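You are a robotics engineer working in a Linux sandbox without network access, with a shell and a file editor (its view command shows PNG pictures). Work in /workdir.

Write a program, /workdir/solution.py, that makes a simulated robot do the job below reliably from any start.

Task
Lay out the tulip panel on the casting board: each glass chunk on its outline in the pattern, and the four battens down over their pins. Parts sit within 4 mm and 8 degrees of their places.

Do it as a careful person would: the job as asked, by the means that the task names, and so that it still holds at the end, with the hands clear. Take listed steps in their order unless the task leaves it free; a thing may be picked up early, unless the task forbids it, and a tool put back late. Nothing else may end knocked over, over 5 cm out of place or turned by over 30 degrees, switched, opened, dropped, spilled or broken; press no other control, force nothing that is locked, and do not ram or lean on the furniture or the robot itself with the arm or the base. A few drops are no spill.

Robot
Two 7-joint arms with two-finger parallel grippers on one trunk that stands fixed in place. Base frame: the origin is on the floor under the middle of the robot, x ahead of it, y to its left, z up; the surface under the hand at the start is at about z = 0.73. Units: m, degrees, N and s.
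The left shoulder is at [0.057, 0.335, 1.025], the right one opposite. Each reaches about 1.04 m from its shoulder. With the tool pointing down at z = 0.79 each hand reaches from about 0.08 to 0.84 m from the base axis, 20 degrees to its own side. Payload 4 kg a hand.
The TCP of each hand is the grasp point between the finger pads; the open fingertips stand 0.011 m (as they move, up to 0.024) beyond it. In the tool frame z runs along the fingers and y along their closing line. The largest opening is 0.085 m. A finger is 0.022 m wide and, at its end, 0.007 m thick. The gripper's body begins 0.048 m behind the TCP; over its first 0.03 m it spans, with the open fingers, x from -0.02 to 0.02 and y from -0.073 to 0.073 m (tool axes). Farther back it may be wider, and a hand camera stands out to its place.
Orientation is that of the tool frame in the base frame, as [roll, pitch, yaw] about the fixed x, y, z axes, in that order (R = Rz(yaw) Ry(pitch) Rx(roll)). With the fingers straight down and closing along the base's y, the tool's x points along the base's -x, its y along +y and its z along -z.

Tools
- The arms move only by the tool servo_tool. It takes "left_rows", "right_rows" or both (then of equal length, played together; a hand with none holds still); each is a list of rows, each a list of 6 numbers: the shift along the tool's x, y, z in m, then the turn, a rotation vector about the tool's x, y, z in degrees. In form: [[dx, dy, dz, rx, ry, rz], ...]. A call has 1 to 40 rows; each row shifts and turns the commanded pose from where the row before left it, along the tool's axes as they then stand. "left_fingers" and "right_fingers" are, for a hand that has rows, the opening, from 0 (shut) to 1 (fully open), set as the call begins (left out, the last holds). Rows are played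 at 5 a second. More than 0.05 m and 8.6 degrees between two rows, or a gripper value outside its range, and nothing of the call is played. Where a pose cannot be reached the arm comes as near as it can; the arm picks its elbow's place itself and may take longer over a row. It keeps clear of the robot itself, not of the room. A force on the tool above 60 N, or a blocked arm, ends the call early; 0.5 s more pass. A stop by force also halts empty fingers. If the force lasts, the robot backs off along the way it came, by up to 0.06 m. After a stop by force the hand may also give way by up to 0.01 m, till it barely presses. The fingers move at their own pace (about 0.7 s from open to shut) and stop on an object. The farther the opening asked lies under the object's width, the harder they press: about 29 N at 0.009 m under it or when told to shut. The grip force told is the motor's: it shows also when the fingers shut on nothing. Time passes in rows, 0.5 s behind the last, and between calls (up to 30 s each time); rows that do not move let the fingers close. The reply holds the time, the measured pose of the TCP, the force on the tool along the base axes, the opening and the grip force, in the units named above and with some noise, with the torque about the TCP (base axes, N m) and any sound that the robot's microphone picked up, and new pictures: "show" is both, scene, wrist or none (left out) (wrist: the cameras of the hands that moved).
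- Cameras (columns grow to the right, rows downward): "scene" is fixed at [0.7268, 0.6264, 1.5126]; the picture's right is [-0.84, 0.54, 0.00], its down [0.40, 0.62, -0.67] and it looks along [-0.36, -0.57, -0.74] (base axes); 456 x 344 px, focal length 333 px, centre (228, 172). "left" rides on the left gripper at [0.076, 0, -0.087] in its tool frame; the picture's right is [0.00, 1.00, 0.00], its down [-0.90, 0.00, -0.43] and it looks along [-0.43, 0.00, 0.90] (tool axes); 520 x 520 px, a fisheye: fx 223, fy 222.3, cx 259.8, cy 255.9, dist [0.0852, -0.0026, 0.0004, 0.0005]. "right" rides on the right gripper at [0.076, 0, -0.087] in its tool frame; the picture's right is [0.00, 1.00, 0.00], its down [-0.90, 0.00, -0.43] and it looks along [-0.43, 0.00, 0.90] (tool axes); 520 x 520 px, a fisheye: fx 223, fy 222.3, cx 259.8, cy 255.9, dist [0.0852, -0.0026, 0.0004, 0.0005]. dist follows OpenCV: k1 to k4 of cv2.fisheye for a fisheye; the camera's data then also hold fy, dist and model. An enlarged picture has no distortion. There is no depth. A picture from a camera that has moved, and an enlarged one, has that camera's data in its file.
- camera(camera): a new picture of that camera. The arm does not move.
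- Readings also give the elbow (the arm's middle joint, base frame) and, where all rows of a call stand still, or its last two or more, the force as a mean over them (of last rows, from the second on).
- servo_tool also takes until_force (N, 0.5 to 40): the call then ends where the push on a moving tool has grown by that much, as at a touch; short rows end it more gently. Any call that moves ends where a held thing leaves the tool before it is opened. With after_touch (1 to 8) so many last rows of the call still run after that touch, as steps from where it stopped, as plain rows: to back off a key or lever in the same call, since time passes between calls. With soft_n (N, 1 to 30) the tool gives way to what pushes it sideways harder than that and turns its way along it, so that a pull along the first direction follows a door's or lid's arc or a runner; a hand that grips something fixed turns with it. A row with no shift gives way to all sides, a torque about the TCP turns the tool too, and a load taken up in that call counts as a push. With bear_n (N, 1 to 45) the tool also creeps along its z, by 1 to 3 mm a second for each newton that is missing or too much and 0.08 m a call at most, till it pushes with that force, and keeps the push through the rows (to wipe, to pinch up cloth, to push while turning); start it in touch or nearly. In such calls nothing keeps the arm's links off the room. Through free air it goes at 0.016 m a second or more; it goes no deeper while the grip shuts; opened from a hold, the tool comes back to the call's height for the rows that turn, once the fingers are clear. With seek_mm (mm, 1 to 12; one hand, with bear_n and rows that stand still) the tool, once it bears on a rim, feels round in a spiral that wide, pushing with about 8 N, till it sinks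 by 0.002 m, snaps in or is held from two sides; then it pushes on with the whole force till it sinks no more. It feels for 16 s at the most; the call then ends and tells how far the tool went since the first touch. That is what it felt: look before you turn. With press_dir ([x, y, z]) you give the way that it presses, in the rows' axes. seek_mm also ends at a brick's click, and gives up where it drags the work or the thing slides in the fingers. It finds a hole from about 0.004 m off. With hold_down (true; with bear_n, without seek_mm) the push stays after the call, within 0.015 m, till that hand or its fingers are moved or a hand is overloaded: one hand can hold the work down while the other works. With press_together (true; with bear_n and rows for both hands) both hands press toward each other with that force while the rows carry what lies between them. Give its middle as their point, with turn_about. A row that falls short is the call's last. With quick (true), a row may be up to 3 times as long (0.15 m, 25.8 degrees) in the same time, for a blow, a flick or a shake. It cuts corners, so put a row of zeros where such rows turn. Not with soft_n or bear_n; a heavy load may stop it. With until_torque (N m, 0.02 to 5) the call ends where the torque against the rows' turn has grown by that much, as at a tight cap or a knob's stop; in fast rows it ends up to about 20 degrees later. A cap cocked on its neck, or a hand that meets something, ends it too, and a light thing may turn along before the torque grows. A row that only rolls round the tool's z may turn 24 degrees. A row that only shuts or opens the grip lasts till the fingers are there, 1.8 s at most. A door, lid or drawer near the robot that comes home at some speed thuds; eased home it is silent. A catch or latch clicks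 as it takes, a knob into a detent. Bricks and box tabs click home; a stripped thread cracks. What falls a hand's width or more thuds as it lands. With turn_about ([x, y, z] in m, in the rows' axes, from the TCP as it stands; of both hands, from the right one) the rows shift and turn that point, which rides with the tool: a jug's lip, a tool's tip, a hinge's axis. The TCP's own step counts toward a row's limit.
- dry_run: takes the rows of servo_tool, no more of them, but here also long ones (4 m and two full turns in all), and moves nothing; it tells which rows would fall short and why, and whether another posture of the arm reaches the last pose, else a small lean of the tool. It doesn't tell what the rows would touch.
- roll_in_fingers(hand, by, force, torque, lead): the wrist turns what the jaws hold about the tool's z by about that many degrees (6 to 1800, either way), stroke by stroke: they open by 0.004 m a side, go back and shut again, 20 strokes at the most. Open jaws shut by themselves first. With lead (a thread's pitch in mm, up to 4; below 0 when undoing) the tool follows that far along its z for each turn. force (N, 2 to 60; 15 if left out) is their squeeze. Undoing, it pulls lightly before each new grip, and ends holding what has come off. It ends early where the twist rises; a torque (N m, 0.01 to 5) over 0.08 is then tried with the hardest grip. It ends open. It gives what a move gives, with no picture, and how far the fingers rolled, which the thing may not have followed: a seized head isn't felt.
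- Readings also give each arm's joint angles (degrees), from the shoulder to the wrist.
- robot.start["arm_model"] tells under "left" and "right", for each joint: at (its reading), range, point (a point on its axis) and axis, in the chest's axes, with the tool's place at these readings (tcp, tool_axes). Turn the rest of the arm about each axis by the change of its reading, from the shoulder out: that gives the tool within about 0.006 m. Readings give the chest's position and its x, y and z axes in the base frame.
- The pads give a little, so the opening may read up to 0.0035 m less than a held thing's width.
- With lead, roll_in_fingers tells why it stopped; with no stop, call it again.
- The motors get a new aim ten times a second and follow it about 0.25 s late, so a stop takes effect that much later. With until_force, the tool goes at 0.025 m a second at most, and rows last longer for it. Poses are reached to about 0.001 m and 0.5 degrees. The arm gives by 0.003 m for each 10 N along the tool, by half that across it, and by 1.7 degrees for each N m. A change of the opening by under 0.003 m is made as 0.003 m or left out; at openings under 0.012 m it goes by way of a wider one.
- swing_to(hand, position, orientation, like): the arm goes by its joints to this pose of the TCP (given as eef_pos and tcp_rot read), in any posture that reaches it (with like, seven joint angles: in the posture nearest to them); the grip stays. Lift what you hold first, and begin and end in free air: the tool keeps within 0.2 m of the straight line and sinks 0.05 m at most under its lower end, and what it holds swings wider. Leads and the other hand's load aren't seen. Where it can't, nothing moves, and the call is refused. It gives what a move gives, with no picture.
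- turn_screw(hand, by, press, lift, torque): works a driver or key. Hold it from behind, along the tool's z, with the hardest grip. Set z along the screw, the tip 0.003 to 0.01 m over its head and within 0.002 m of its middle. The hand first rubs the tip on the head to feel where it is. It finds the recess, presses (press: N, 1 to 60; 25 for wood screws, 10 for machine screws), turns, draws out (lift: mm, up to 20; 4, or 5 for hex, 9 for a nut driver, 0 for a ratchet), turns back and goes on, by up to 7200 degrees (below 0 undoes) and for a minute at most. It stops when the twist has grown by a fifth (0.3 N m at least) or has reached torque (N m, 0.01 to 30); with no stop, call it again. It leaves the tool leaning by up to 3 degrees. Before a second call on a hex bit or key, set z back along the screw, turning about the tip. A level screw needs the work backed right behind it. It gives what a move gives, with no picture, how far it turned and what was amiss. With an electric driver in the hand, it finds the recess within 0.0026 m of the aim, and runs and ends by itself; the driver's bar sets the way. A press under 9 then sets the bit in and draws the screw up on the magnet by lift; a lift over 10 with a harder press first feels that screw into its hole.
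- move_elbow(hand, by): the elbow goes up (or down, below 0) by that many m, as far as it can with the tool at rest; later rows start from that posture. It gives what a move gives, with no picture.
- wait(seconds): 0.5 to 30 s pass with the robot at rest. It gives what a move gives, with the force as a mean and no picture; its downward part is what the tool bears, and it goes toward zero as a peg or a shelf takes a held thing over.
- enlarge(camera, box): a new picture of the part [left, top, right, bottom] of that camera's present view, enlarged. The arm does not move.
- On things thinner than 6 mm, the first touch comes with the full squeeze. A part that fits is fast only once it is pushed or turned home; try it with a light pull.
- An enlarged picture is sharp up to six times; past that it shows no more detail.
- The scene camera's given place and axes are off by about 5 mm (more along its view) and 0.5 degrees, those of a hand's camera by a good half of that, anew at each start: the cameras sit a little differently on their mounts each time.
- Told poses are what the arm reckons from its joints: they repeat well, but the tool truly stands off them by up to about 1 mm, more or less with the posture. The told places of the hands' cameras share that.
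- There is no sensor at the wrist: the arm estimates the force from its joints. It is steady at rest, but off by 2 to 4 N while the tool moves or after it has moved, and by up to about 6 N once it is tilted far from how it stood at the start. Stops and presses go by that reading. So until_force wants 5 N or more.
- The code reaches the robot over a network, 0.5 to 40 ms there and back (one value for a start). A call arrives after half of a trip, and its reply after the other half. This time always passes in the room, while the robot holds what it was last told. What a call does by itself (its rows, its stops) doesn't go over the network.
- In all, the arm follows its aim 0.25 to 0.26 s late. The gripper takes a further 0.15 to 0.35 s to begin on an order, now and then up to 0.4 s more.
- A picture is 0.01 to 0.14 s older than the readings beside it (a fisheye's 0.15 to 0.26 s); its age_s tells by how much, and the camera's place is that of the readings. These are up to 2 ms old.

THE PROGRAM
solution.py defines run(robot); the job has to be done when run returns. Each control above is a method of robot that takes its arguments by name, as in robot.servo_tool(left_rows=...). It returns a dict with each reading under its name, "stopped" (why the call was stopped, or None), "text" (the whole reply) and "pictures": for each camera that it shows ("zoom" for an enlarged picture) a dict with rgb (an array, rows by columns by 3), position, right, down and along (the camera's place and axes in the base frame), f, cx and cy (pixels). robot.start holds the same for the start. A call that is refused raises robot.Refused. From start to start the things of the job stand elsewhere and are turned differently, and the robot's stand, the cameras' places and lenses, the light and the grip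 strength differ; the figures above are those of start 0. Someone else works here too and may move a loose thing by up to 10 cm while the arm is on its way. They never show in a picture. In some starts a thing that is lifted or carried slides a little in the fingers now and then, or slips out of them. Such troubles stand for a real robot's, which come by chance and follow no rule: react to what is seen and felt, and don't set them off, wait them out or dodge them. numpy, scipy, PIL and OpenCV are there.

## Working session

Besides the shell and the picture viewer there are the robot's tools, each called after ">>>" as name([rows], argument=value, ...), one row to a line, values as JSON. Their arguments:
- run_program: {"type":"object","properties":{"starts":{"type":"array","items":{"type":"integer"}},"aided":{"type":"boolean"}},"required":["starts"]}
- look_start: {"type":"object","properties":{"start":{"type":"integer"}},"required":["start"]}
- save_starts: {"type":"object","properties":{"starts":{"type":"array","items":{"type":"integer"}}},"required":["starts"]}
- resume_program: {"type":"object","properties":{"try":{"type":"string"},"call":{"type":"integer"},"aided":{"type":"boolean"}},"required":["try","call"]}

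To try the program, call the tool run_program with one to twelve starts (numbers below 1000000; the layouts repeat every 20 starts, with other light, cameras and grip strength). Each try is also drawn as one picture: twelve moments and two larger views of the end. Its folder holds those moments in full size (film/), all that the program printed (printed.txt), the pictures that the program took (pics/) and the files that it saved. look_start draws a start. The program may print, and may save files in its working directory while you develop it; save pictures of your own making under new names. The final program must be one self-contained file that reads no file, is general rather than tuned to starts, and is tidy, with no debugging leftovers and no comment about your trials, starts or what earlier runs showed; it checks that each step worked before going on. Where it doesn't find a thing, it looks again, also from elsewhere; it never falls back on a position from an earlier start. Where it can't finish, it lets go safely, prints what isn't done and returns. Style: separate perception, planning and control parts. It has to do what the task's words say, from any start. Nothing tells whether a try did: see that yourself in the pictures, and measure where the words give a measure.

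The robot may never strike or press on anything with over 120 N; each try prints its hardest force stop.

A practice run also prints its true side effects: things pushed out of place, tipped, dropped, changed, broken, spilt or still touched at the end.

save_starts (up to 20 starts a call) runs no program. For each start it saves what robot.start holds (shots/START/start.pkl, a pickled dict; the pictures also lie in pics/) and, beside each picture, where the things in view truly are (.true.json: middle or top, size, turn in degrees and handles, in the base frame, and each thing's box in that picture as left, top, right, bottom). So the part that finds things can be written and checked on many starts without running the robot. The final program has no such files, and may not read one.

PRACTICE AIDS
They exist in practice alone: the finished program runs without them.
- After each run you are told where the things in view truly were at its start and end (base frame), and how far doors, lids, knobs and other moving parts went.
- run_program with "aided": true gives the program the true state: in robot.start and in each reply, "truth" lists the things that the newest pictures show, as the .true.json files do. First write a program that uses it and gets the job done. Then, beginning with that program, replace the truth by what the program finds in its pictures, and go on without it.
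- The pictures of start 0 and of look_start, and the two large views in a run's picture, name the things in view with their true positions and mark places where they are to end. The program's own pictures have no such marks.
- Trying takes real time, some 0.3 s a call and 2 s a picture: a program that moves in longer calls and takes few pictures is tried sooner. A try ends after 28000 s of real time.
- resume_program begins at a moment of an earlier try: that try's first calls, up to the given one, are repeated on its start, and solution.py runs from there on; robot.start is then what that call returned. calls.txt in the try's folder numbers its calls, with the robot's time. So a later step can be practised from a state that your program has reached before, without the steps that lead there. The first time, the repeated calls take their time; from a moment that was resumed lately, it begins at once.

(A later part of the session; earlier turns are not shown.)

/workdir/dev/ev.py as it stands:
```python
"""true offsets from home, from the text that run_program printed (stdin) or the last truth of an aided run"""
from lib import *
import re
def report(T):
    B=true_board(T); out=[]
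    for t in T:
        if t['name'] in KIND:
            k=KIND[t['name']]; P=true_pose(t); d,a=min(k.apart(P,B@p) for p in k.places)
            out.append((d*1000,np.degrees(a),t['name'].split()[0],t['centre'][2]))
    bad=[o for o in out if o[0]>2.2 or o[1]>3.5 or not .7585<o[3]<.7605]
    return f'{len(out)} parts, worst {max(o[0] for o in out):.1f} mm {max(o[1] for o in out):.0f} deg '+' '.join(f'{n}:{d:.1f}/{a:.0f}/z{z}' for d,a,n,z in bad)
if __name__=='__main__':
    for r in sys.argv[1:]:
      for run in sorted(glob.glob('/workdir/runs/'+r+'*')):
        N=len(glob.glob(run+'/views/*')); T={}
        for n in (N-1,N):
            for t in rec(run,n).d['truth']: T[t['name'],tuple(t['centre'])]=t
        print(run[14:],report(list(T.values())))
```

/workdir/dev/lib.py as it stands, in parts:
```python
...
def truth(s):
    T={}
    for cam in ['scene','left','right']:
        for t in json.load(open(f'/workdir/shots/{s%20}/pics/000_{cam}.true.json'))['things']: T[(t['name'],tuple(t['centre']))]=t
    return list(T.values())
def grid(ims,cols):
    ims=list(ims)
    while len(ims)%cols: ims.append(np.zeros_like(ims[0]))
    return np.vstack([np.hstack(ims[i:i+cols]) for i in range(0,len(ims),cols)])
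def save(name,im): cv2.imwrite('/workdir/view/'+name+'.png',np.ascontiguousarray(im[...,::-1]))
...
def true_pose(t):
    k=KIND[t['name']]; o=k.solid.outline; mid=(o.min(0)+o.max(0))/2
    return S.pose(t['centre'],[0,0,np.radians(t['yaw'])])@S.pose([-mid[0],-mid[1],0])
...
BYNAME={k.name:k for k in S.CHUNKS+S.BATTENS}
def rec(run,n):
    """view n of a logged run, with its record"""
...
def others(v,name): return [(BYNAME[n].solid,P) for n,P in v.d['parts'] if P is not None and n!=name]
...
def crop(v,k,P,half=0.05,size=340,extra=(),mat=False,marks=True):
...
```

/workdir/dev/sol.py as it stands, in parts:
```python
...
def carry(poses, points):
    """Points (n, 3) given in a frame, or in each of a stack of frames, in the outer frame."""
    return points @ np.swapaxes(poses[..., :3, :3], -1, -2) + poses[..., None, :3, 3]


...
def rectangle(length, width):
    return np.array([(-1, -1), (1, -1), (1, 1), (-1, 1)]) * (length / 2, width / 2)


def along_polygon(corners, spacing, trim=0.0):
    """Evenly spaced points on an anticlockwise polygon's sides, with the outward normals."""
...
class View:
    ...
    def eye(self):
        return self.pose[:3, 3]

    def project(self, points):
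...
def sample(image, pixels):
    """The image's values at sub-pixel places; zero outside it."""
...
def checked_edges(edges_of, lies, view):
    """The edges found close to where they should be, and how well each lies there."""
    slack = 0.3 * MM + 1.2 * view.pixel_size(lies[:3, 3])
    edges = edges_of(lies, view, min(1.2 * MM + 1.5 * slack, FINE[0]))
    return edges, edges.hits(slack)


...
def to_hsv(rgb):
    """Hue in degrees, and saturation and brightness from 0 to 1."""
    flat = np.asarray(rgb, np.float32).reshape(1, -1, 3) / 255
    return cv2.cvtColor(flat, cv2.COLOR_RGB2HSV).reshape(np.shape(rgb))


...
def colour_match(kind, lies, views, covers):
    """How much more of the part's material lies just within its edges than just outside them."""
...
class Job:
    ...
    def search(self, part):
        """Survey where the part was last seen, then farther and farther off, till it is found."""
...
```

```bash
cd /workdir; dev/odd.sh 024_start{76,82,83,84,85,88,93,99} | grep -v "revise.* 0\.[5-9]\|FINAL" | cut -c1-150; cd dev; python ev.py 024
```

```text
== 024_start76
r 70 c30 find teal chunk v12,13,14 0.47 at[576 228 751] t0/0 err[ 0. -0. -0.] y1  
r 650 c248 board NOT unmoved v95 <short batten>
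r 709 c271 STOP ['travel'] stopped in row 6 (right hand): the held thing left the tool; the commanded pose is now the measured one 
r 709 c271 TROUBLE travel the short batten slipped out of the fingers 
r 725 c277 LAY short batten 2 
r 748 c285 move None 
r 748 c285 ODD make_way short batten 
r 748 c285 ODD in the way [] 
r 748 c285 ODD in the way [] 
r 748 c285 ODD park short batten 
r 784 c293 move None 
r 784 c293 move None 
r 784 c293 TROUBLE make_way no way was found to move the short batten 
r 890 c331 STOP ['travel'] stopped in row 18 (right hand): the held thing left the tool; the commanded pose is now the measured one <long batten>
r 890 c331 TROUBLE travel the long batten slipped out of the fingers 
r 892 c332 SOUND ['heard: thud'] 
r 903 c337 SEEK long batten 2 
r 915 c341 find long batten v132,133 0.00 at[ 406 -170 760] t0/0 err[-164.9 -121.3 0. ] y-48 MISSING  
r 926 c345 find long batten v132,133,134,135 0.00 None MISSING  
r 926 c345 search 
r1091 c414 TROUBLE search the long batten was not found 
r1104 c420 LAY short batten 3 
r1125 c429 move None 
r1125 c429 ODD make_way short batten 
r1125 c429 ODD in the way [] 
r1125 c429 ODD in the way [] 
r1125 c429 ODD park short batten 
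r1154 c437 move None 
r1154 c437 move None 
r1154 c437 TROUBLE make_way no way was found to move the short batten 
r1173 c443 LAY short batten 4 
r1194 c451 move None 
r1194 c451 ODD make_way short batten 
r1194 c451 ODD in the way [] 
r1194 c451 ODD in the way [] 
r1194 c451 ODD park short batten 
r1221 c459 move None 
r1221 c459 move None 
r1221 c459 TROUBLE make_way no way was found to move the short batten 
r1238 c465 LAY short batten 5 
r1259 c473 move None 
r1259 c473 ODD make_way short batten 
r1259 c473 ODD in the way [] 
r1259 c473 ODD in the way [] 
r1259 c473 ODD park short batten 
r1288 c481 move None 
r1288 c481 move None 
r1288 c481 TROUBLE make_way no way was found to move the short batten 
r1306 c487 LAY short batten 6 
r1326 c495 move None 
r1326 c495 ODD make_way short batten 
r1326 c495 ODD in the way [] 
r1326 c495 ODD in the way [] 
r1326 c495 ODD park short batten 
r1352 c503 move None 
r1352 c503 move None 
r1352 c503 TROUBLE make_way no way was found to move the short batten 
r1378 c509 LAY short batten 7 
r1402 c517 move None 
r1402 c517 ODD make_way short batten 
r1402 c517 ODD in the way [] 
r1402 c517 ODD in the way [] 
r1402 c517 ODD park short batten 
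r1429 c525 move None 
r1429 c525 move None 
r1429 c525 TROUBLE make_way no way was found to move the short batten 
r1453 c531 LAY short batten 8 
r1474 c539 move None 
r1474 c539 ODD make_way short batten 
r1474 c539 ODD in the way [] 
r1474 c539 ODD in the way [] 
r1474 c539 ODD park short batten 
r1506 c547 move None 
r1506 c547 move None 
r1506 c547 TROUBLE make_way no way was found to move the short batten 
swings 2 real  2036
== 024_start82
r 293 c101 TROUBLE take the left hand did not get hold of the red chunk <red chunk>
r 303 c107 revise red chunk v39,40,41 -0.00 at[363 281 751] t0/0 err[-71.1 21.3 0. ] y6 MISSING  
r 303 c107 LAY red chunk 2 
swings 2 real  1233
== 024_start83
r 15 c5 FOUND board v2 [404. 28. 748.] y-175.00 err[-4. -1.] 
r 90 c31 find cream chunk v12,13,14 0.49 at[282 313 751] t0/0 err[-0. 0.2 0. ] y-0  
r 212 c63 hand_over <pink chunk>
r 286 c85 TROUBLE _swing_towards the left hand can't get there <orange chunk>
r 513 c172 find cream chunk v60,61 0.69 at[407 67 759] t0/0 err[-1. 0.2 -0. ] y-0 home 2.2 0.2 moved [ 0.9 1.5 -0.2] <cream chunk>
r 818 c297 board NOT unmoved v107 <short batten>
r 925 c340 board NOT unmoved v123 <long batten>
r 978 c360 LAY green chunk 2 
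r 990 c364 find green chunk v132,133 0.64 at[461 53 759] t0/0 err[-0.2 0. 0. ] y0 home 2.3 0.1  
r1004 c372 LAY green chunk 3 
r1022 c376 find green chunk v138,139 0.61 at[461 53 759] t0/0 err[-0.3 0.7 -0. ] y-0 home 2.2 0.1  
r1041 c384 LAY green chunk 4 
r1058 c388 find green chunk v144,145 0.64 at[461 52 759] t0/0 err[-0.1 -0.1 0. ] y0 home 2.4 0.1  
swings 7 real  1417
== 024_start84
r 266 c89 lowered [ 0.3 -0.1 2.7] [ 0.1 -0.8 -0.4] F [ 1.6 -0.8 -0.2] True <orange chunk>
r 373 c130 lowered [0.9 0.1 2.5] [ 0.1 0.1 -0.1] F [0.2 0.5 3.4] True <yellow chunk>
r 540 c200 find teal chunk v71,72,73,74 0.47 at[ 427 -172 759] t0/0 err[ 0.5 -1.1 -0. ] y-0 home 1.5 0.2  <teal chunk>
r 778 c289 hand_over <short batten>
r 780 c290 STOP ['travel'] stopped in row 5 (right hand): the held thing left the tool; the commanded pose is now the measured one 
r 780 c290 TROUBLE travel the short batten slipped out of the fingers 
r 794 c296 LAY short batten 2 
r 828 c309 hand_over 
r 940 c344 lowered [ 0.2 -1. 2.1] [0.6 0. 0. ] F [-0.7 0.2 2.5] True <long batten>
r 956 c350 LAY brown chunk 2 
r1037 c381 LAY brown chunk 3 
r1064 c393 revise brown chunk v144,145,146,147 0.36 at[392 -47 759] t0/0 err[ 0.3 -1. -0. ] y-0 MISSING  
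r1064 c393 find brown chunk v144,145,146,147 0.36 at[392 -47 759] t0/0 err[ 0.3 -1. -0. ] y-0 MISSING  
r1064 c393 SEEK brown chunk 4 
swings 1 real  1469
== 024_start85
r 36 c15 find brown chunk v5,6,7 0.27 at[ 187 -437 751] t90/0 err[-245.6 -581.9 0.5] y-96 MISSING  
r 86 c32 find yellow chunk v12,13,14 0.46 at[434 246 751] t0/0 err[0.8 0.5 0. ] y-2  
r 86 c32 find green chunk v12,13,14 0.46 at[383 333 751] t0/0 err[-0.1 0. 0. ] y0  
r 86 c32 find teal chunk v12,13,14 0.29 at[506 230 745] t89/0 err[-7.3 1.6 -4.2] y-154 MISSING  
r 86 c32 find brown chunk v12,13,14 0.32 at[437 150 751] t0/0 err[ 0.4 -0.1 0. ] y-0 MISSING  
r 86 c32 SEEK teal chunk 1 
r 86 c32 search 
r 224 c73 board NOT unmoved v32 <blue chunk>
r 384 c137 board NOT unmoved v55 <red chunk>
r 458 c168 NO board l v65,66 [426.2 -88.7 748. ] y-172.17 err[1.2 0.3] <yellow chunk>
r 557 c210 LAY red chunk 2 
r 567 c214 LAY teal chunk 2 
r 614 c233 find teal chunk v90,91 0.58 at[369 -79 759] t0/0 err[2.1 0.5 0. ] y1 home 1.0 0.2  
r 732 c272 hand_over <purple chunk>
r 734 c273 swing l LOAD ['hand_over'] [ 28 25 57 139 -40 34 -112] to [344 263 852] 150 from [313 399 829] -6 
r 736 c275 TROUBLE _swing_towards a move of the left arm was refused: it found no way there; nothing moved 
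r 736 c275 put_aside 
r 744 c277 lowered [-0. 0.6 2.4] [0. 0.4 0.3] F [-1.6 0.3 -0.1] True 
r 756 c285 LAY purple chunk 2 
r 816 c304 hand_over 
r 818 c305 STOP ['travel'] stopped in row 5 (left hand): the held thing left the tool; the commanded pose is now the measured one 
r 818 c305 TROUBLE travel the purple chunk slipped out of the fingers 
r 832 c311 find purple chunk v114,115,116 0.42 at[317 392 743] t90/90 err[ 1. -0.4 0.5] y0 moved [ 19.4 -6. -10. ] 
r 832 c311 LAY purple chunk 3 
r 891 c326 hand_over 
r 893 c327 swing l LOAD ['hand_over'] [ 9 21 28 135 -21 28 -139] to [356 258 851] 150 from [333 391 828] -5 
r 895 c329 TROUBLE _swing_towards a move of the left arm was refused: it found no way there; nothing moved 
r 895 c329 put_aside 
r 902 c331 lowered [ 0.3 -0.3 5.9] [-0.1 0.1 -0.1] F [-1.5 0.6 -0.5] True 
r 918 c339 LAY purple chunk 4 
r 956 c352 hand_over 
r 994 c364 board NOT unmoved v132 
r1030 c376 revise cream chunk v135,136 0.14 at[423 -54 765] t18/0 err[1.6 0.2 6. ] y3 MISSING  
r1030 c376 find cream chunk v135,136 0.14 at[423 -54 765] t18/0 err[1.6 0.2 6. ] y3 MISSING  
r1030 c376 SEEK cream chunk 2 
r1044 c380 find cream chunk v137,138 0.40 at[421 -54 759] t0/0 err[ 0.1 -0. 0. ] y-1 home 0.9 0.2  
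r1056 c384 find cream chunk v137,138,139,140 0.39 at[421 -54 759] t0/0 err[-0.1 -0.1 -0. ] y-1 home 1.0 0.1  
r1180 c427 board NOT unmoved v158 <short batten>
r1200 c433 lowered [-0.5 0.3 2.4] [-0.5 0.1 -0.1] F [-1.9 0.3 10.5] False 
r1211 c439 find brown chunk v161,162 0.23 at[485 -15 759] t0/0 err[ 0.8 -0.7 0. ] y-0 MISSING  
r1211 c439 SEEK brown chunk 2 
r1224 c443 find brown chunk v163,164 0.38 at[484 -14 759] t0/0 err[ 0.1 -0.2 0. ] y-0 MISSING  
r1235 c447 find brown chunk v163,164,165,166 0.33 at[484 -14 759] t0/0 err[ 0.1 -0.3 -0. ] y-0 MISSING  
r1235 c447 search 
r1270 c459 find brown chunk v170,171,172 0.29 at[485 -14 759] t0/0 err[ 1.2 -0.1 0. ] y-0 MISSING  
r1285 c465 find brown chunk v173,174,175 0.31 at[230 218 779] t175/0 err[-250.8 229.1 19.2] y78 MISSING  
r1304 c471 find brown chunk v176,177,178 0.39 at[485 -13 759] t0/0 err[1.1 0.8 0. ] y-0 home 1.5 0.5 moved [1.7 1.5 0. ] 
r1316 c475 find brown chunk v179,180 0.29 at[485 -14 759] t0/0 err[0.9 0.2 0. ] y-0 MISSING  
r1325 c479 find brown chunk v179,180,181,182 0.26 at[485 -14 759] t0/0 err[ 1. 0.1 -0. ] y-0 MISSING  
r1325 c479 search 
r1348 c485 find brown chunk v183,184,185 0.27 at[484 -15 759] t0/0 err[ 0.5 -0.6 0. ] y-0 MISSING  
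r1365 c491 find brown chunk v186,187,188 0.29 at[484 -14 759] t0/0 err[ 0.5 -0. -0. ] y-0 MISSING  
r1380 c497 find brown chunk v189,190,191 0.31 at[227 219 777] t174/0 err[-253.5 230.6 17.9] y78 MISSING  
r1396 c503 find brown chunk v192,193,194 0.55 at[486 -16 759] t0/0 err[ 2.1 -1.4 0. ] y-0 home 2.7 0.6 moved [ 0.9 -2.3 0. ] 
r1407 c507 find brown chunk v195,196 0.45 at[485 -15 759] t0/0 err[ 0.8 -0.7 0. ] y-0 home 0.7 0.6 moved [-2.2 0.9 0. ] 
r1423 c511 find brown chunk v195,196,197,198 0.34 at[485 -15 759] t0/0 err[ 0.9 -0.6 0. ] y-0 MISSING  
r1423 c511 search 
r1442 c517 find brown chunk v199,200,201 0.26 at[484 -15 759] t0/0 err[ 0.7 -0.5 -0. ] y-0 MISSING  
r1461 c523 find brown chunk v202,203,204 0.31 at[485 -14 759] t0/0 err[0.9 0.2 0. ] y-0 MISSING  
r1478 c529 find brown chunk v205,206,207 0.26 at[482 -14 759] t0/0 err[-1.5 0.1 0. ] y0 MISSING  
r1498 c535 find brown chunk v208,209,210 0.46 at[485 -13 759] t0/0 err[1.7 0.6 0. ] y-0 home 2.1 0.4 moved [2. 1.2 0. ] 
r1511 c539 find brown chunk v211,212 0.44 at[484 -14 759] t0/0 err[ 0.6 -0.4 0. ] y-0 home 0.5 0.4 moved [-1.8 -0.9 0. ] 
r1522 c543 find brown chunk v211,212,213,214 0.30 at[484 -14 759] t0/0 err[ 0.7 -0.4 0. ] y0 MISSING  
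r1522 c543 search 
r1557 c555 find brown chunk v218,219,220 0.34 at[485 -14 759] t0/0 err[ 1. -0.2 0. ] y-0 MISSING  
r1593 c567 find brown chunk v224,225,226 0.34 at[486 -14 759] t0/0 err[1.8 0.2 0. ] y-0 MISSING  
r1632 c581 find brown chunk v230,231,232 0.34 at[228 -21 777] t175/0 err[-253.1 -9.5 17.4] y79 MISSING  
r1654 c588 find brown chunk v233,234,235 0.29 at[225 24 776] t2/0 err[-255.9 42.6 16.5] y-96 MISSING  
r1716 c616 TROUBLE search the brown chunk was not found 
r1727 c622 LAY pink chunk 2 
r1743 c627 LAY yellow chunk 2 
r1788 c644 lowered [-0.1 0.7 2.7] [ 0.1 -0.2 0. ] F [-0.7 4.5 0.3] True <long batten>
r1830 c663 lowered [ 0.2 -0.5 7.7] [ 0.4 -0.5 -0.3] F [-0.9 1.2 0.1] True 
r1841 c669 find long batten v267,268 1.03 at[ 438 -187 769] t4/4 err[-0.3 -0.3 0.3] y-0 home 9.4 4.1 moved [-0.8 -0.3 1.5] 
r1853 c673 find long batten v267,268,269,270 1.08 at[ 438 -187 770] t4/4 err[-0.3 -0.4 0.5] y-0 home 9.6 4.2  
r1853 c673 LAY long batten 2 
r1871 c677 find long batten v271,272 1.03 at[ 437 -188 770] t4/4 err[-0.6 -0.7 0.6] y-0 home 9.7 4.2  
r1884 c681 find long batten v271,272,273,274 1.08 at[ 438 -188 770] t4/4 err[-0.2 -0.6 0.6] y-0 home 9.7 4.3  
r1917 c696 LAY orange chunk 2 
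r1930 c700 find orange chunk v280,281 0.70 at[ 387 -135 759] t0/0 err[0.3 0.4 0. ] y-1 home 2.4 0.2  
swings 13 real  2543
== 024_start88
r 200 c69 LAY blue chunk 2 
r 209 c73 find blue chunk v29,30 0.85 at[423 -49 759] t0/0 err[-0.8 -0.6 0. ] y-0 home 2.2 0.6  
r 327 c123 board NOT unmoved v49 <yellow chunk>
r 481 c183 TROUBLE take the left hand did not get hold of the teal chunk <teal chunk>
r 494 c189 revise teal chunk v71,72,73 -0.00 at[636 251 751] t0/0 err[ 78.4 -45.6 0. ] y5 MISSING  
r 494 c189 LAY teal chunk 2 
r 787 c307 hand_over <short batten>
r 931 c361 slide v134 [0. 0. 0.] 0.31 <long batten>
swings 1 real  1333
== 024_start93
r 178 c58 find pink chunk v22,23 0.45 at[722 261 744] t8/13 err[-4.7 11.7 -1.7] y27 moved [ 21.6 -40.7 -4.7] <pink chunk>
r 238 c81 LAY blue chunk 2 
r 248 c85 find blue chunk v33,34 0.80 at[457 -86 759] t0/0 err[-0.2 0.5 0. ] y-0 home 2.4 2.2  
r 640 c236 NOT still there v88 0.38 <purple chunk>
r 838 c307 hand_over <short batten>
r 860 c314 swing r ['hand_over'] [ -14 48 39 74 -56 105 -109] to [ 380 -520 1030] -180 from [ 539 -427 957] 15 
r 871 c319 TROUBLE _swing_towards a move of the left arm was refused: it found no way there; nothing moved 
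r 871 c319 put_aside 
r 903 c330 LAY short batten 2 
r 969 c355 LAY blue chunk 3 
r 978 c359 find blue chunk v127,128 0.80 at[457 -86 759] t0/0 err[-1. 0.4 -0. ] y-0 home 2.7 2.6  
r 978 c359 ODD drag_home blue chunk 
r1030 c380 slide v135 [0. 0. 0.] 0.38 <long batten>
swings 4 real  1424
== 024_start99
r 89 c32 find yellow chunk v12,13,14 0.49 at[486 252 751] t0/0 err[-0.3 -0.3 0. ] y-0  
r 89 c32 find teal chunk v12,13,14 0.38 at[552 229 751] t0/0 err[-0.3 0. 0. ] y0 MISSING  
r 89 c32 SEEK teal chunk 1 
r 89 c32 search 
r 145 c44 find teal chunk v18,19,20 0.57 at[551 231 745] t15/0 err[-1.7 1.5 -6. ] y3  
r 505 c190 LAY teal chunk 2 
r 810 c312 STOP ['_swing_towards'] stopped (right hand): the held thing left the tool; the commanded pose is now the measured one <long batten>
r 810 c312 SOUND ['heard: thud'] 
r 810 c312 TROUBLE _swing_towards the long batten slipped out of the fingers 
r 820 c318 LAY long batten 2 
r 875 c338 revise red chunk v129,130 0.34 at[493 -12 759] t0/0 err[ 0.2 0.2 -0. ] y0 MISSING  
r 875 c338 find red chunk v129,130 0.35 at[493 -12 759] t0/0 err[0.2 0.2 0. ] y0 MISSING  
r 875 c338 SEEK red chunk 2 
swings 3 real  1338
024_start76 14 parts, worst 947.0 mm 81 deg long:947.0/81/z0.01 short:54.1/1/z0.74
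024_start82 14 parts, worst 1.8 mm 1 deg 
024_start83 14 parts, worst 2.2 mm 1 deg 
024_start84 14 parts, worst 2.6 mm 1 deg red:2.3/1/z0.759 cream:2.4/1/z0.759 teal:2.6/1/z0.759
024_start85 14 parts, worst 2.6 mm 1 deg red:2.6/1/z0.759
024_start88 14 parts, worst 2.4 mm 1 deg blue:2.4/0/z0.759
024_start93 14 parts, worst 1.8 mm 1 deg 
024_start99 14 parts, worst 1.6 mm 1 deg 
```

```bash
cd /workdir; grep -n "" runs/024_start76/log.txt | sed -n '/r 600/,/r 926/p' | cut -d: -f2- | cut -c7-170 | sed 's/  */ /g' | head -5;  awk '$2=="r" && $3>=620 && $3<=930' runs/024_start76/log.txt | cut -c7-170 | sed 's/  */ /g'; cd dev; python - <<'E'
from lib import *
run='024_start76'
ims=[]
for n in (106,107,128,129,130,131):
    v=rec(run,n); print(n,v.d['stack'],v.d['tool'][:3,3],v.d['hand']); ims.append(cv2.resize(v.rgb,(460,460)))
save('a',grid(ims,3))
E
```

```text
r 636 c240 board r v91,92 [474. -54.6 748.3] y-86.59 err[-0. 0.4]
r 646 c244 took w-0.1 [ 0.5 -1.1 1. ] [ 0.1 -1.1 0.9]
r 650 c248 slide v95 [-0. 0. 0.] 0.99
r 650 c248 board NOT unmoved v95
r 650 c248 look_over_board
r 658 c252 board r v96,97 [473.9 -54. 748.3] y-86.46 err[-0.1 1. ]
r 669 c254 lowered [ 0.5 -0. 1.3] [ 0.1 -0.2 -0.3] F [-2.9 -2.4 10.3] False
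r 681 c260 board r v98,99 [474. -54.3 748.3] y-86.45 err[-0. 0.7]
r 681 c260 find short batten v98,99 1.03 at[ 482 -176 760] t0/0 err[0. 0.5 0. ] y0 home 0.8 0.4 moved [-0.1 0.5 -1.6]
r 681 c260 LAY short batten 1
r 690 c264 find short batten v100,101 1.04 at[ 455 -315 752] t0/0 err[-0.5 0.5 0. ] y0 
r 690 c264 move r lean0 spare7.0 tip[19 0 -4] > r lean0 spare1.2 tip[19 0 -4]
r 706 c268 took w-0.1 [ 0.1 0.1 -0.3] [-0.3 -1.3 1.8]
r 709 c271 STOP ['travel'] stopped in row 6 (right hand): the held thing left the tool; the commanded pose is now the measured one
r 709 c271 TROUBLE travel the short batten slipped out of the fingers
r 709 c271 survey [ 0.4 -0.1 0.8]
r 725 c277 board r v104,105,106 [474. -54.4 748.3] y-86.55 err[-0. 0.6]
r 725 c277 find short batten v104,105,106 0.79 at[ 450 -214 740] t90/90 err[-0.1 0.6 0. ] y-0 moved [-11. -91.3 -12. ]
r 725 c277 LAY short batten 2
r 737 c281 find short batten v107,108 0.64 at[ 450 -215 740] t90/90 err[0. 0.3 0. ] y0 
r 748 c285 find short batten v107,108,109,110 0.70 at[ 450 -214 740] t90/90 err[0.1 0.5 0. ] y0 
r 748 c285 move None
r 748 c285 ODD make_way short batten
r 748 c285 ODD in the way []
r 748 c285 ODD in the way []
r 748 c285 ODD park short batten
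r 769 c289 find short batten v111,112 0.63 at[ 450 -215 740] t90/90 err[-0.2 0.5 0. ] y0 
r 784 c293 find short batten v111,112,113,114 0.68 at[ 450 -215 740] t90/90 err[-0.1 0.4 0. ] y0 
r 784 c293 move None
r 784 c293 move None
r 784 c293 TROUBLE make_way no way was found to move the short batten
r 784 c293 survey [ 0.5 -0.2 0.8]
r 804 c299 LAY long batten 1
r 813 c303 find long batten v118,119 1.03 at[ 457 -366 752] t0/0 err[0.6 0.2 0. ] y-0 
r 813 c303 move r lean0 spare7.0 tip[19 0 -4] > r lean0 spare1.2 tip[19 0 -4]
r 826 c307 took w-0.1 [0.2 0.3 0.3] [-0.5 -3.3 0.6]
r 832 c311 slide v122 [0. 0. 0.] 1.01
r 838 c312 lowered [-0.1 0.1 -0.5] [-0.1 -0.1 0. ] F [-1.4 -2.6 6.8] False
r 850 c318 board r v123,124 [474.3 -53.9 748.3] y-86.51 err[0.3 1.1]
r 850 c318 find long batten v123,124 1.07 at[571 -49 760] t0/0 err[-0.1 0.1 0. ] y0 home 1.0 0.1 
r 850 c318 LAY long batten 1
r 868 c322 find long batten v125,126 1.05 at[ 455 -266 752] t0/0 err[-0.4 0.2 0. ] y-0 
r 868 c322 move r lean0 spare7.0 tip[9 0 6] > r lean0 spare1.2 tip[9 0 6]
r 868 c322 swing r ['pick'] [ 32 26 26 110 -15 47 93] to [ 445 -266 854] 1 from [ 455 -242 876] -89
r 884 c328 took w-0.1 [-0.2 -0. 0.3] [-1.2 -2. 1.8]
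r 890 c331 STOP ['travel'] stopped in row 18 (right hand): the held thing left the tool; the commanded pose is now the measured one
r 890 c331 TROUBLE travel the long batten slipped out of the fingers
r 890 c331 survey [ 0.4 -0.2 0.9]
r 892 c332 SOUND ['heard: thud']
r 903 c337 board r v129,130,131 [474. -54.9 748.3] y-86.42 err[-0. 0.1]
r 903 c337 SEEK long batten 2
r 915 c341 board r v132,133 [473.7 -54.9 748.3] y-86.43 err[-0.3 0.1]
r 915 c341 find long batten v132,133 0.00 at[ 406 -170 760] t0/0 err[-164.9 -121.3 0. ] y-48 MISSING 
r 926 c345 board r v132,133,134,135 [474. -54.8 748.3] y-86.53 err[-0. 0.2]
r 926 c345 find long batten v132,133,134,135 0.00 None MISSING 
r 926 c345 search
r 926 c345 survey [ 0.4 -0.2 0.8]
106 ['top', 'attend_to', 'survey'] [ 0.41 -0.07  0.93] right
107 ['top', 'attend_to', 'study', 'measure'] [ 0.45 -0.2   0.84] right
128 ['top', 'attend_to', 'pick'] [ 0.45 -0.27  0.78] right
129 ['top', 'attend_to', 'survey'] [ 0.47 -0.16  0.93] right
130 ['top', 'attend_to', 'survey'] [ 0.38 -0.21  0.93] right
131 ['top', 'attend_to', 'survey'] [ 0.38 -0.11  0.93] right
```

View /workdir/view/a.png

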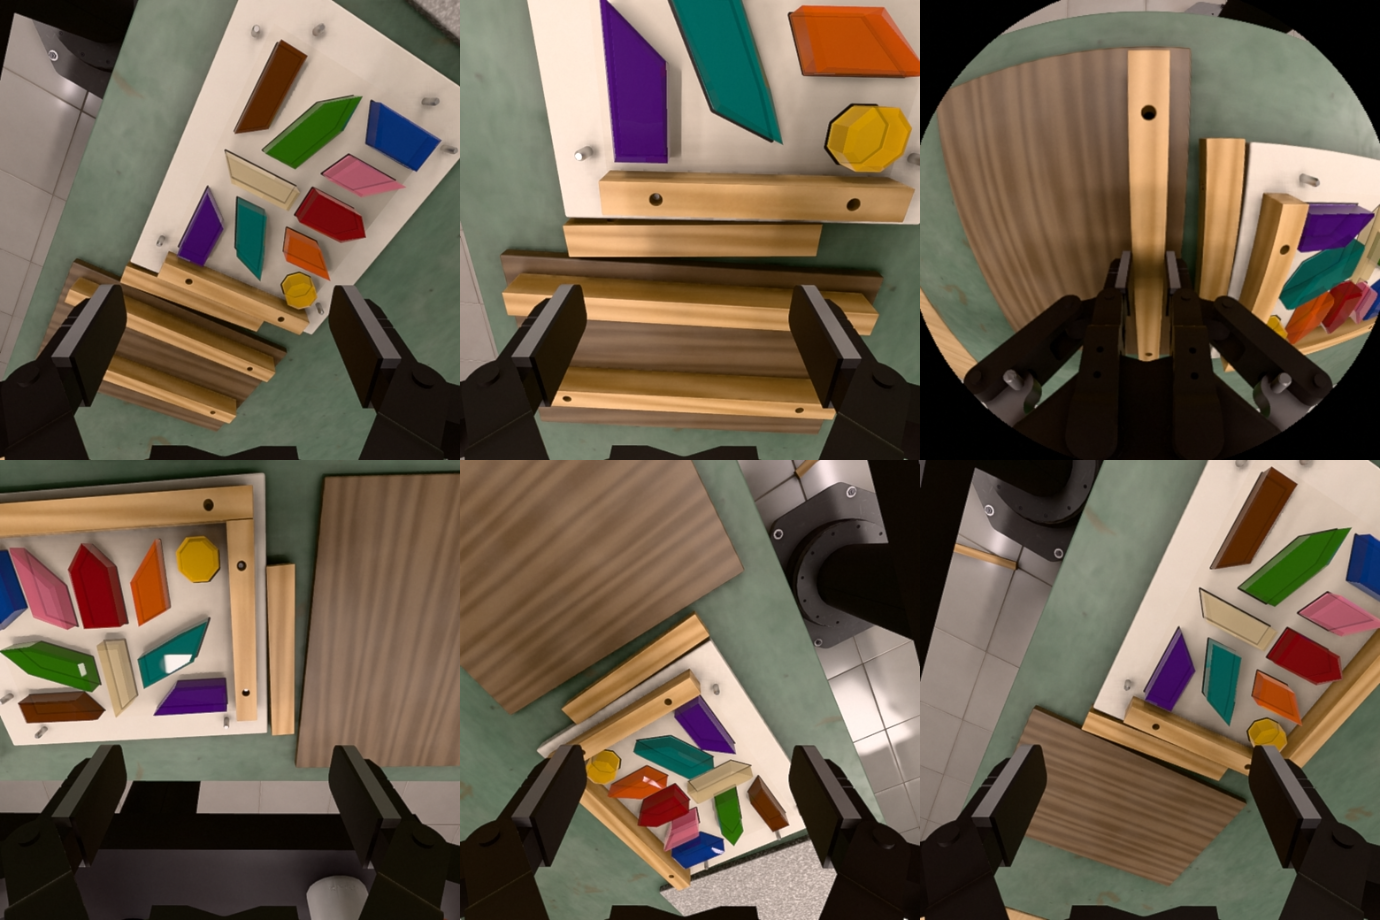

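```bash
cd /workdir; python - <<'E'
import glob,re
for r in sorted(glob.glob('runs/0[12]*/log.txt')):
    L=open(r).read().split('\n')
    for i,l in enumerate(L):
        m=re.search(r'TROUBLE (\S+) the (.*) slipped',l)
        if not m: continue
        t=lambda l:int(re.search(r' r *(\d+) c',l)[1])
        took=[x for x in L[:i] if ' took ' in x][-1]; mv=[x for x in L[:i] if ' move ' in x][-1]
        row=re.search(r'row (\d+)',L[i-1]+L[i-2])
        f=[x for x in L[i:i+14] if 'find '+m[2] in x and 'MISSING' not in x]
        print(r[5:17],m[2][:6],m[1][:6],'dt',t(l)-t(took),'row',row and row[1],re.sub(r'spare\S+ ','',re.sub(' +',' ',mv.split('move')[1].split('>')[0])),'|',re.sub(r'err\[.*?\] y\S+','',re.sub(' +',' ',f[0].split(' at')[1]))[:80] if f else None)
E
cd dev; python - <<'E'
from lib import *
for s in range(20):
    T=truth(s); print(s,[(t['name'][:6],t['centre'],t['size']) for t in T if 'table' in t['name'] or 'bench' in t['name']], end=' ')
print({t['name'] for t in T})
E
```

```text
016_start64/ purple travel dt 3 row 5  l lean0 tip[ 5 1 -5]  | [348 266 751] t0/0  moved [ 7.2 26.9 0. ]
016_start64/ short  travel dt 3 row 5  r lean0 tip[ 0 0 -4]  | [ 447 -257 760] t0/0  home 17.0 1.0 moved [ 7.7 -16.3 8. ]
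017_start28/ blue c travel dt 2 row 4  l lean0 tip[ 1 -12 -5]  | [631 157 751] t0/0  moved [-15.7 4.4 0. ]
018_start62/ blue c travel dt 2 row None  l lean0 tip[ 1 -12 -5]  | [553 164 751] t0/0  moved [-3.7 22.8 0. ]
018_start62/ purple travel dt 2 row 1  l lean0 tip[ 0 1 -5]  | [364 406 750] t89/90  moved [-0.6 49.1 -1.4]
018_start72/ cream  travel dt 1 row 4  l lean0 tip[ 0 0 -5]  | [314 220 751] t0/0  moved [-2.7 2.2 0. ]
019_start76/ red ch travel dt 2 row 4  l lean0 tip[ 0 -20 -5]  | [485 285 751] t0/0  moved [12.3 -3.5 0. ]
019_start76/ red ch travel dt 4 row 6  l lean0 tip[ 0 -8 -5]  | [516 243 756] t90/90  moved [23.7 38.8 5. ]
019_start76/ orange travel dt 2 row 3  r lean0 tip[ -1 -12 -5]  | [518 -88 759] t0/0  home 8.8 0.5 moved [-4.1 -2.4 8. ]
019_start79/ pink c travel dt 3 row 5  l lean0 tip[ 1 -24 -8]  | [588 346 751] t0/0  moved [-6.4 62.1 0. ]
019_start79/ cream  travel dt 6 row 17  l lean0 tip[ 0 0 -5]  | [416 101 740] t90/90  moved [-16.7 41.2 -11.4]
019_start79/ short  travel dt 2 row 4  r lean0 tip[-17 0 -4]  | [ 541 -408 752] t0/0  moved [ 5.6 -0.1 0. ]
019_start90/ short  travel dt 2 row 4  r lean0 tip[ 0 0 -4]  | [ 444 -420 752] t0/0  moved [-1. 4.6 0. ]
024_start76/ short  travel dt 3 row 6  r lean0 tip[19 0 -4]  | [ 450 -214 740] t90/90  moved [-11. -91.3 -12. ]
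024_start76/ long b travel dt 6 row 18  r lean0 tip[9 0 6]  | None
024_start84/ short  travel dt 2 row 5  r lean0 tip[12 4 0]  | [ 435 -518 740] t90/90  moved [ -6.1 4.1 -10. ]
024_start85/ purple travel dt 2 row 5  l lean0 tip[-16 1 0]  | [317 392 743] t90/90  moved [ 19.4 -6. -10. ]
024_start99/ long b _swing dt 6 row None  r lean0 tip[19 0 -4]  | [ 471 -354 752] t0/0  moved [-0.8 -1.7 0. ]
0 [] 1 [] 2 [] 3 [] 4 [] 5 [] 6 [] 7 [] 8 [] 9 [] 10 [] 11 [] 12 [] 13 [] 14 [] 15 [] 16 [] 17 [] 18 [] 19 [] {'green glass chunk', 'red glass chunk', 'casting board', 'short batten', 'cream glass chunk', 'blue glass chunk', 'brown glass chunk', 'yellow glass chunk', 'purple glass chunk', 'pink glass chunk', 'orange glass chunk', 'long batten', 'felt board', 'teal glass chunk'}
```

View /workdir/runs/024_start76/film.png

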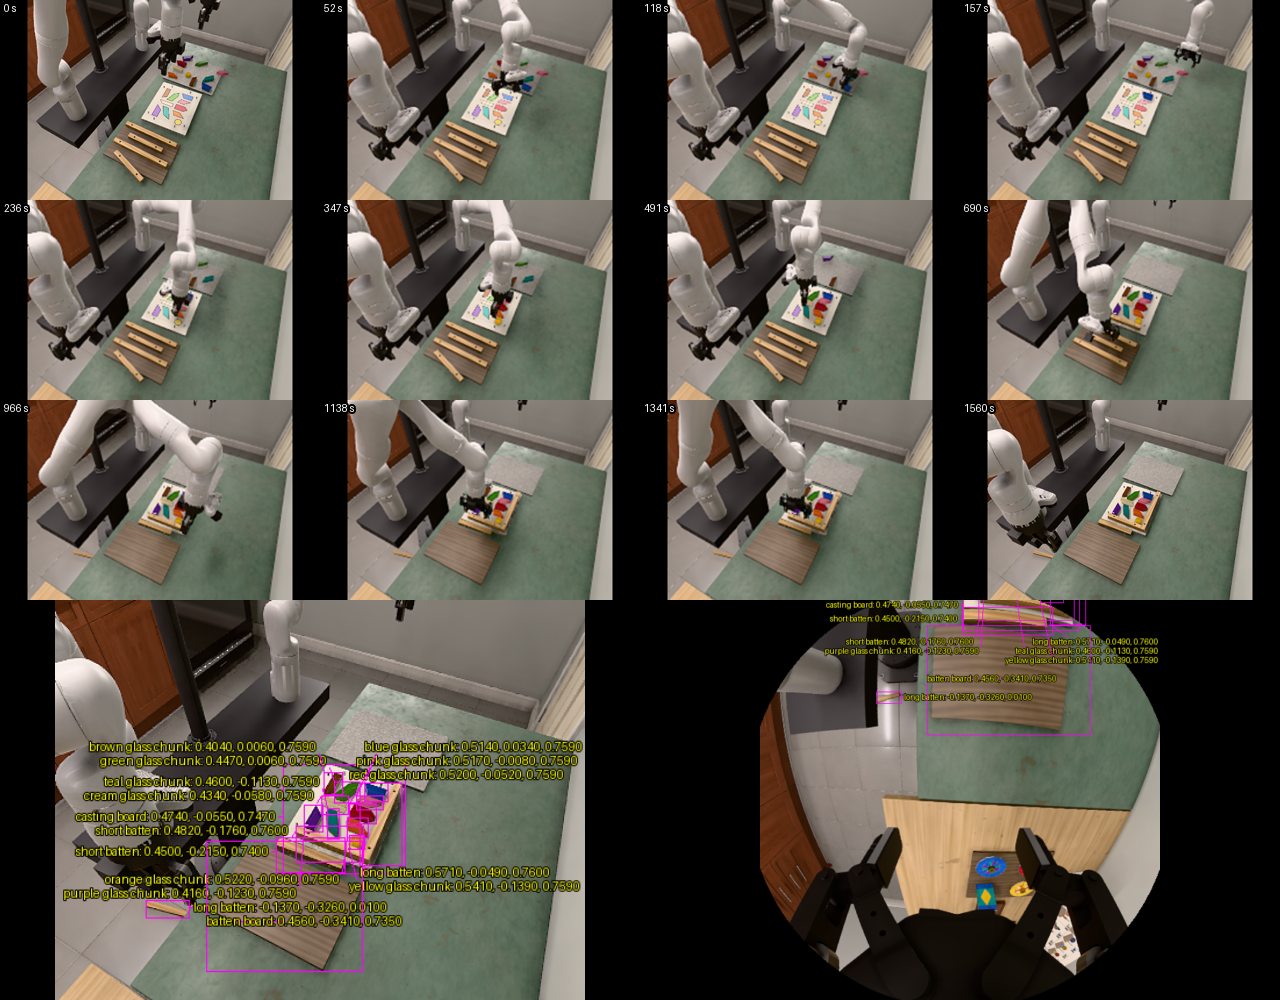

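```bash
cd /workdir/dev; python - <<'E'
from lib import *
from functools import partial
run='024_start85'; k=BYNAME['brown chunk']
T=rec(run,163).d['truth']; P=true_pose([t for t in T if 'brown' in t['name']][0])
ims=[];mats=[]
for n in (163,164,165,166,179,180):
    v=rec(run,n); cov=others(v,'brown chunk')
    e,h=S.checked_edges(partial(S.part_edges,k,cov),P,v)
    top=v.project(S.carry(P,k.marks[0][::3]*0.5)+S.UP*0.006); c=np.median(S.sample(v.rgb,top),0)
    print(n,v.d['hand'],'edges',round(h.sum()/(e.trust.sum()+1),2),'colour',round(S.colour_match(k,P,[v],cov),2),'rgb',c,S.to_hsv(c/v.camera.white),v.camera.white, 'paper',np.median(S.sample(v.rgb,v.project(S.carry(v.board,S.along_polygon(S.rectangle(0.226,0.176),0.005)[0]@np.eye(2,3)))),0))
    ims.append(crop(v,k,P,0.06,250,marks=False)); mats.append(crop(v,k,P,0.06,250,mat=True,marks=False))
save('a',np.vstack([grid(ims,6),grid(mats,6),np.hstack([cv2.resize(rec(run,n).rgb,(500,500)) for n in (13,174,231)])]))
E
```

```text
163 right edges 0.86 colour 0.19 rgb [118.  54.   1.] [28.05  0.99  0.44] [1.04 1.01 0.94] paper [0. 0. 0.]
164 right edges 0.85 colour 0.18 rgb [116.  51.   2.] [26.6   0.98  0.44] [1.04 1.01 0.94] paper [192.5 138.5 100. ]
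165 right edges 0.37 colour 0.23 rgb [109.  50.   8.] [25.62  0.92  0.41] [1.04 1.01 0.94] paper [19.5 61.  58. ]
166 right edges 0.49 colour 0.13 rgb [119.  58.  11.] [26.79  0.9   0.45] [1.04 1.01 0.94] paper [225.5 178.5 133.5]
179 right edges 0.84 colour 0.19 rgb [123.  56.   3.] [27.32  0.97  0.46] [1.04 1.01 0.94] paper [0. 0. 0.]
180 right edges 0.87 colour 0.12 rgb [129.  58.   4.] [26.71  0.97  0.48] [1.04 1.01 0.94] paper [173.5 123.  115. ]
```

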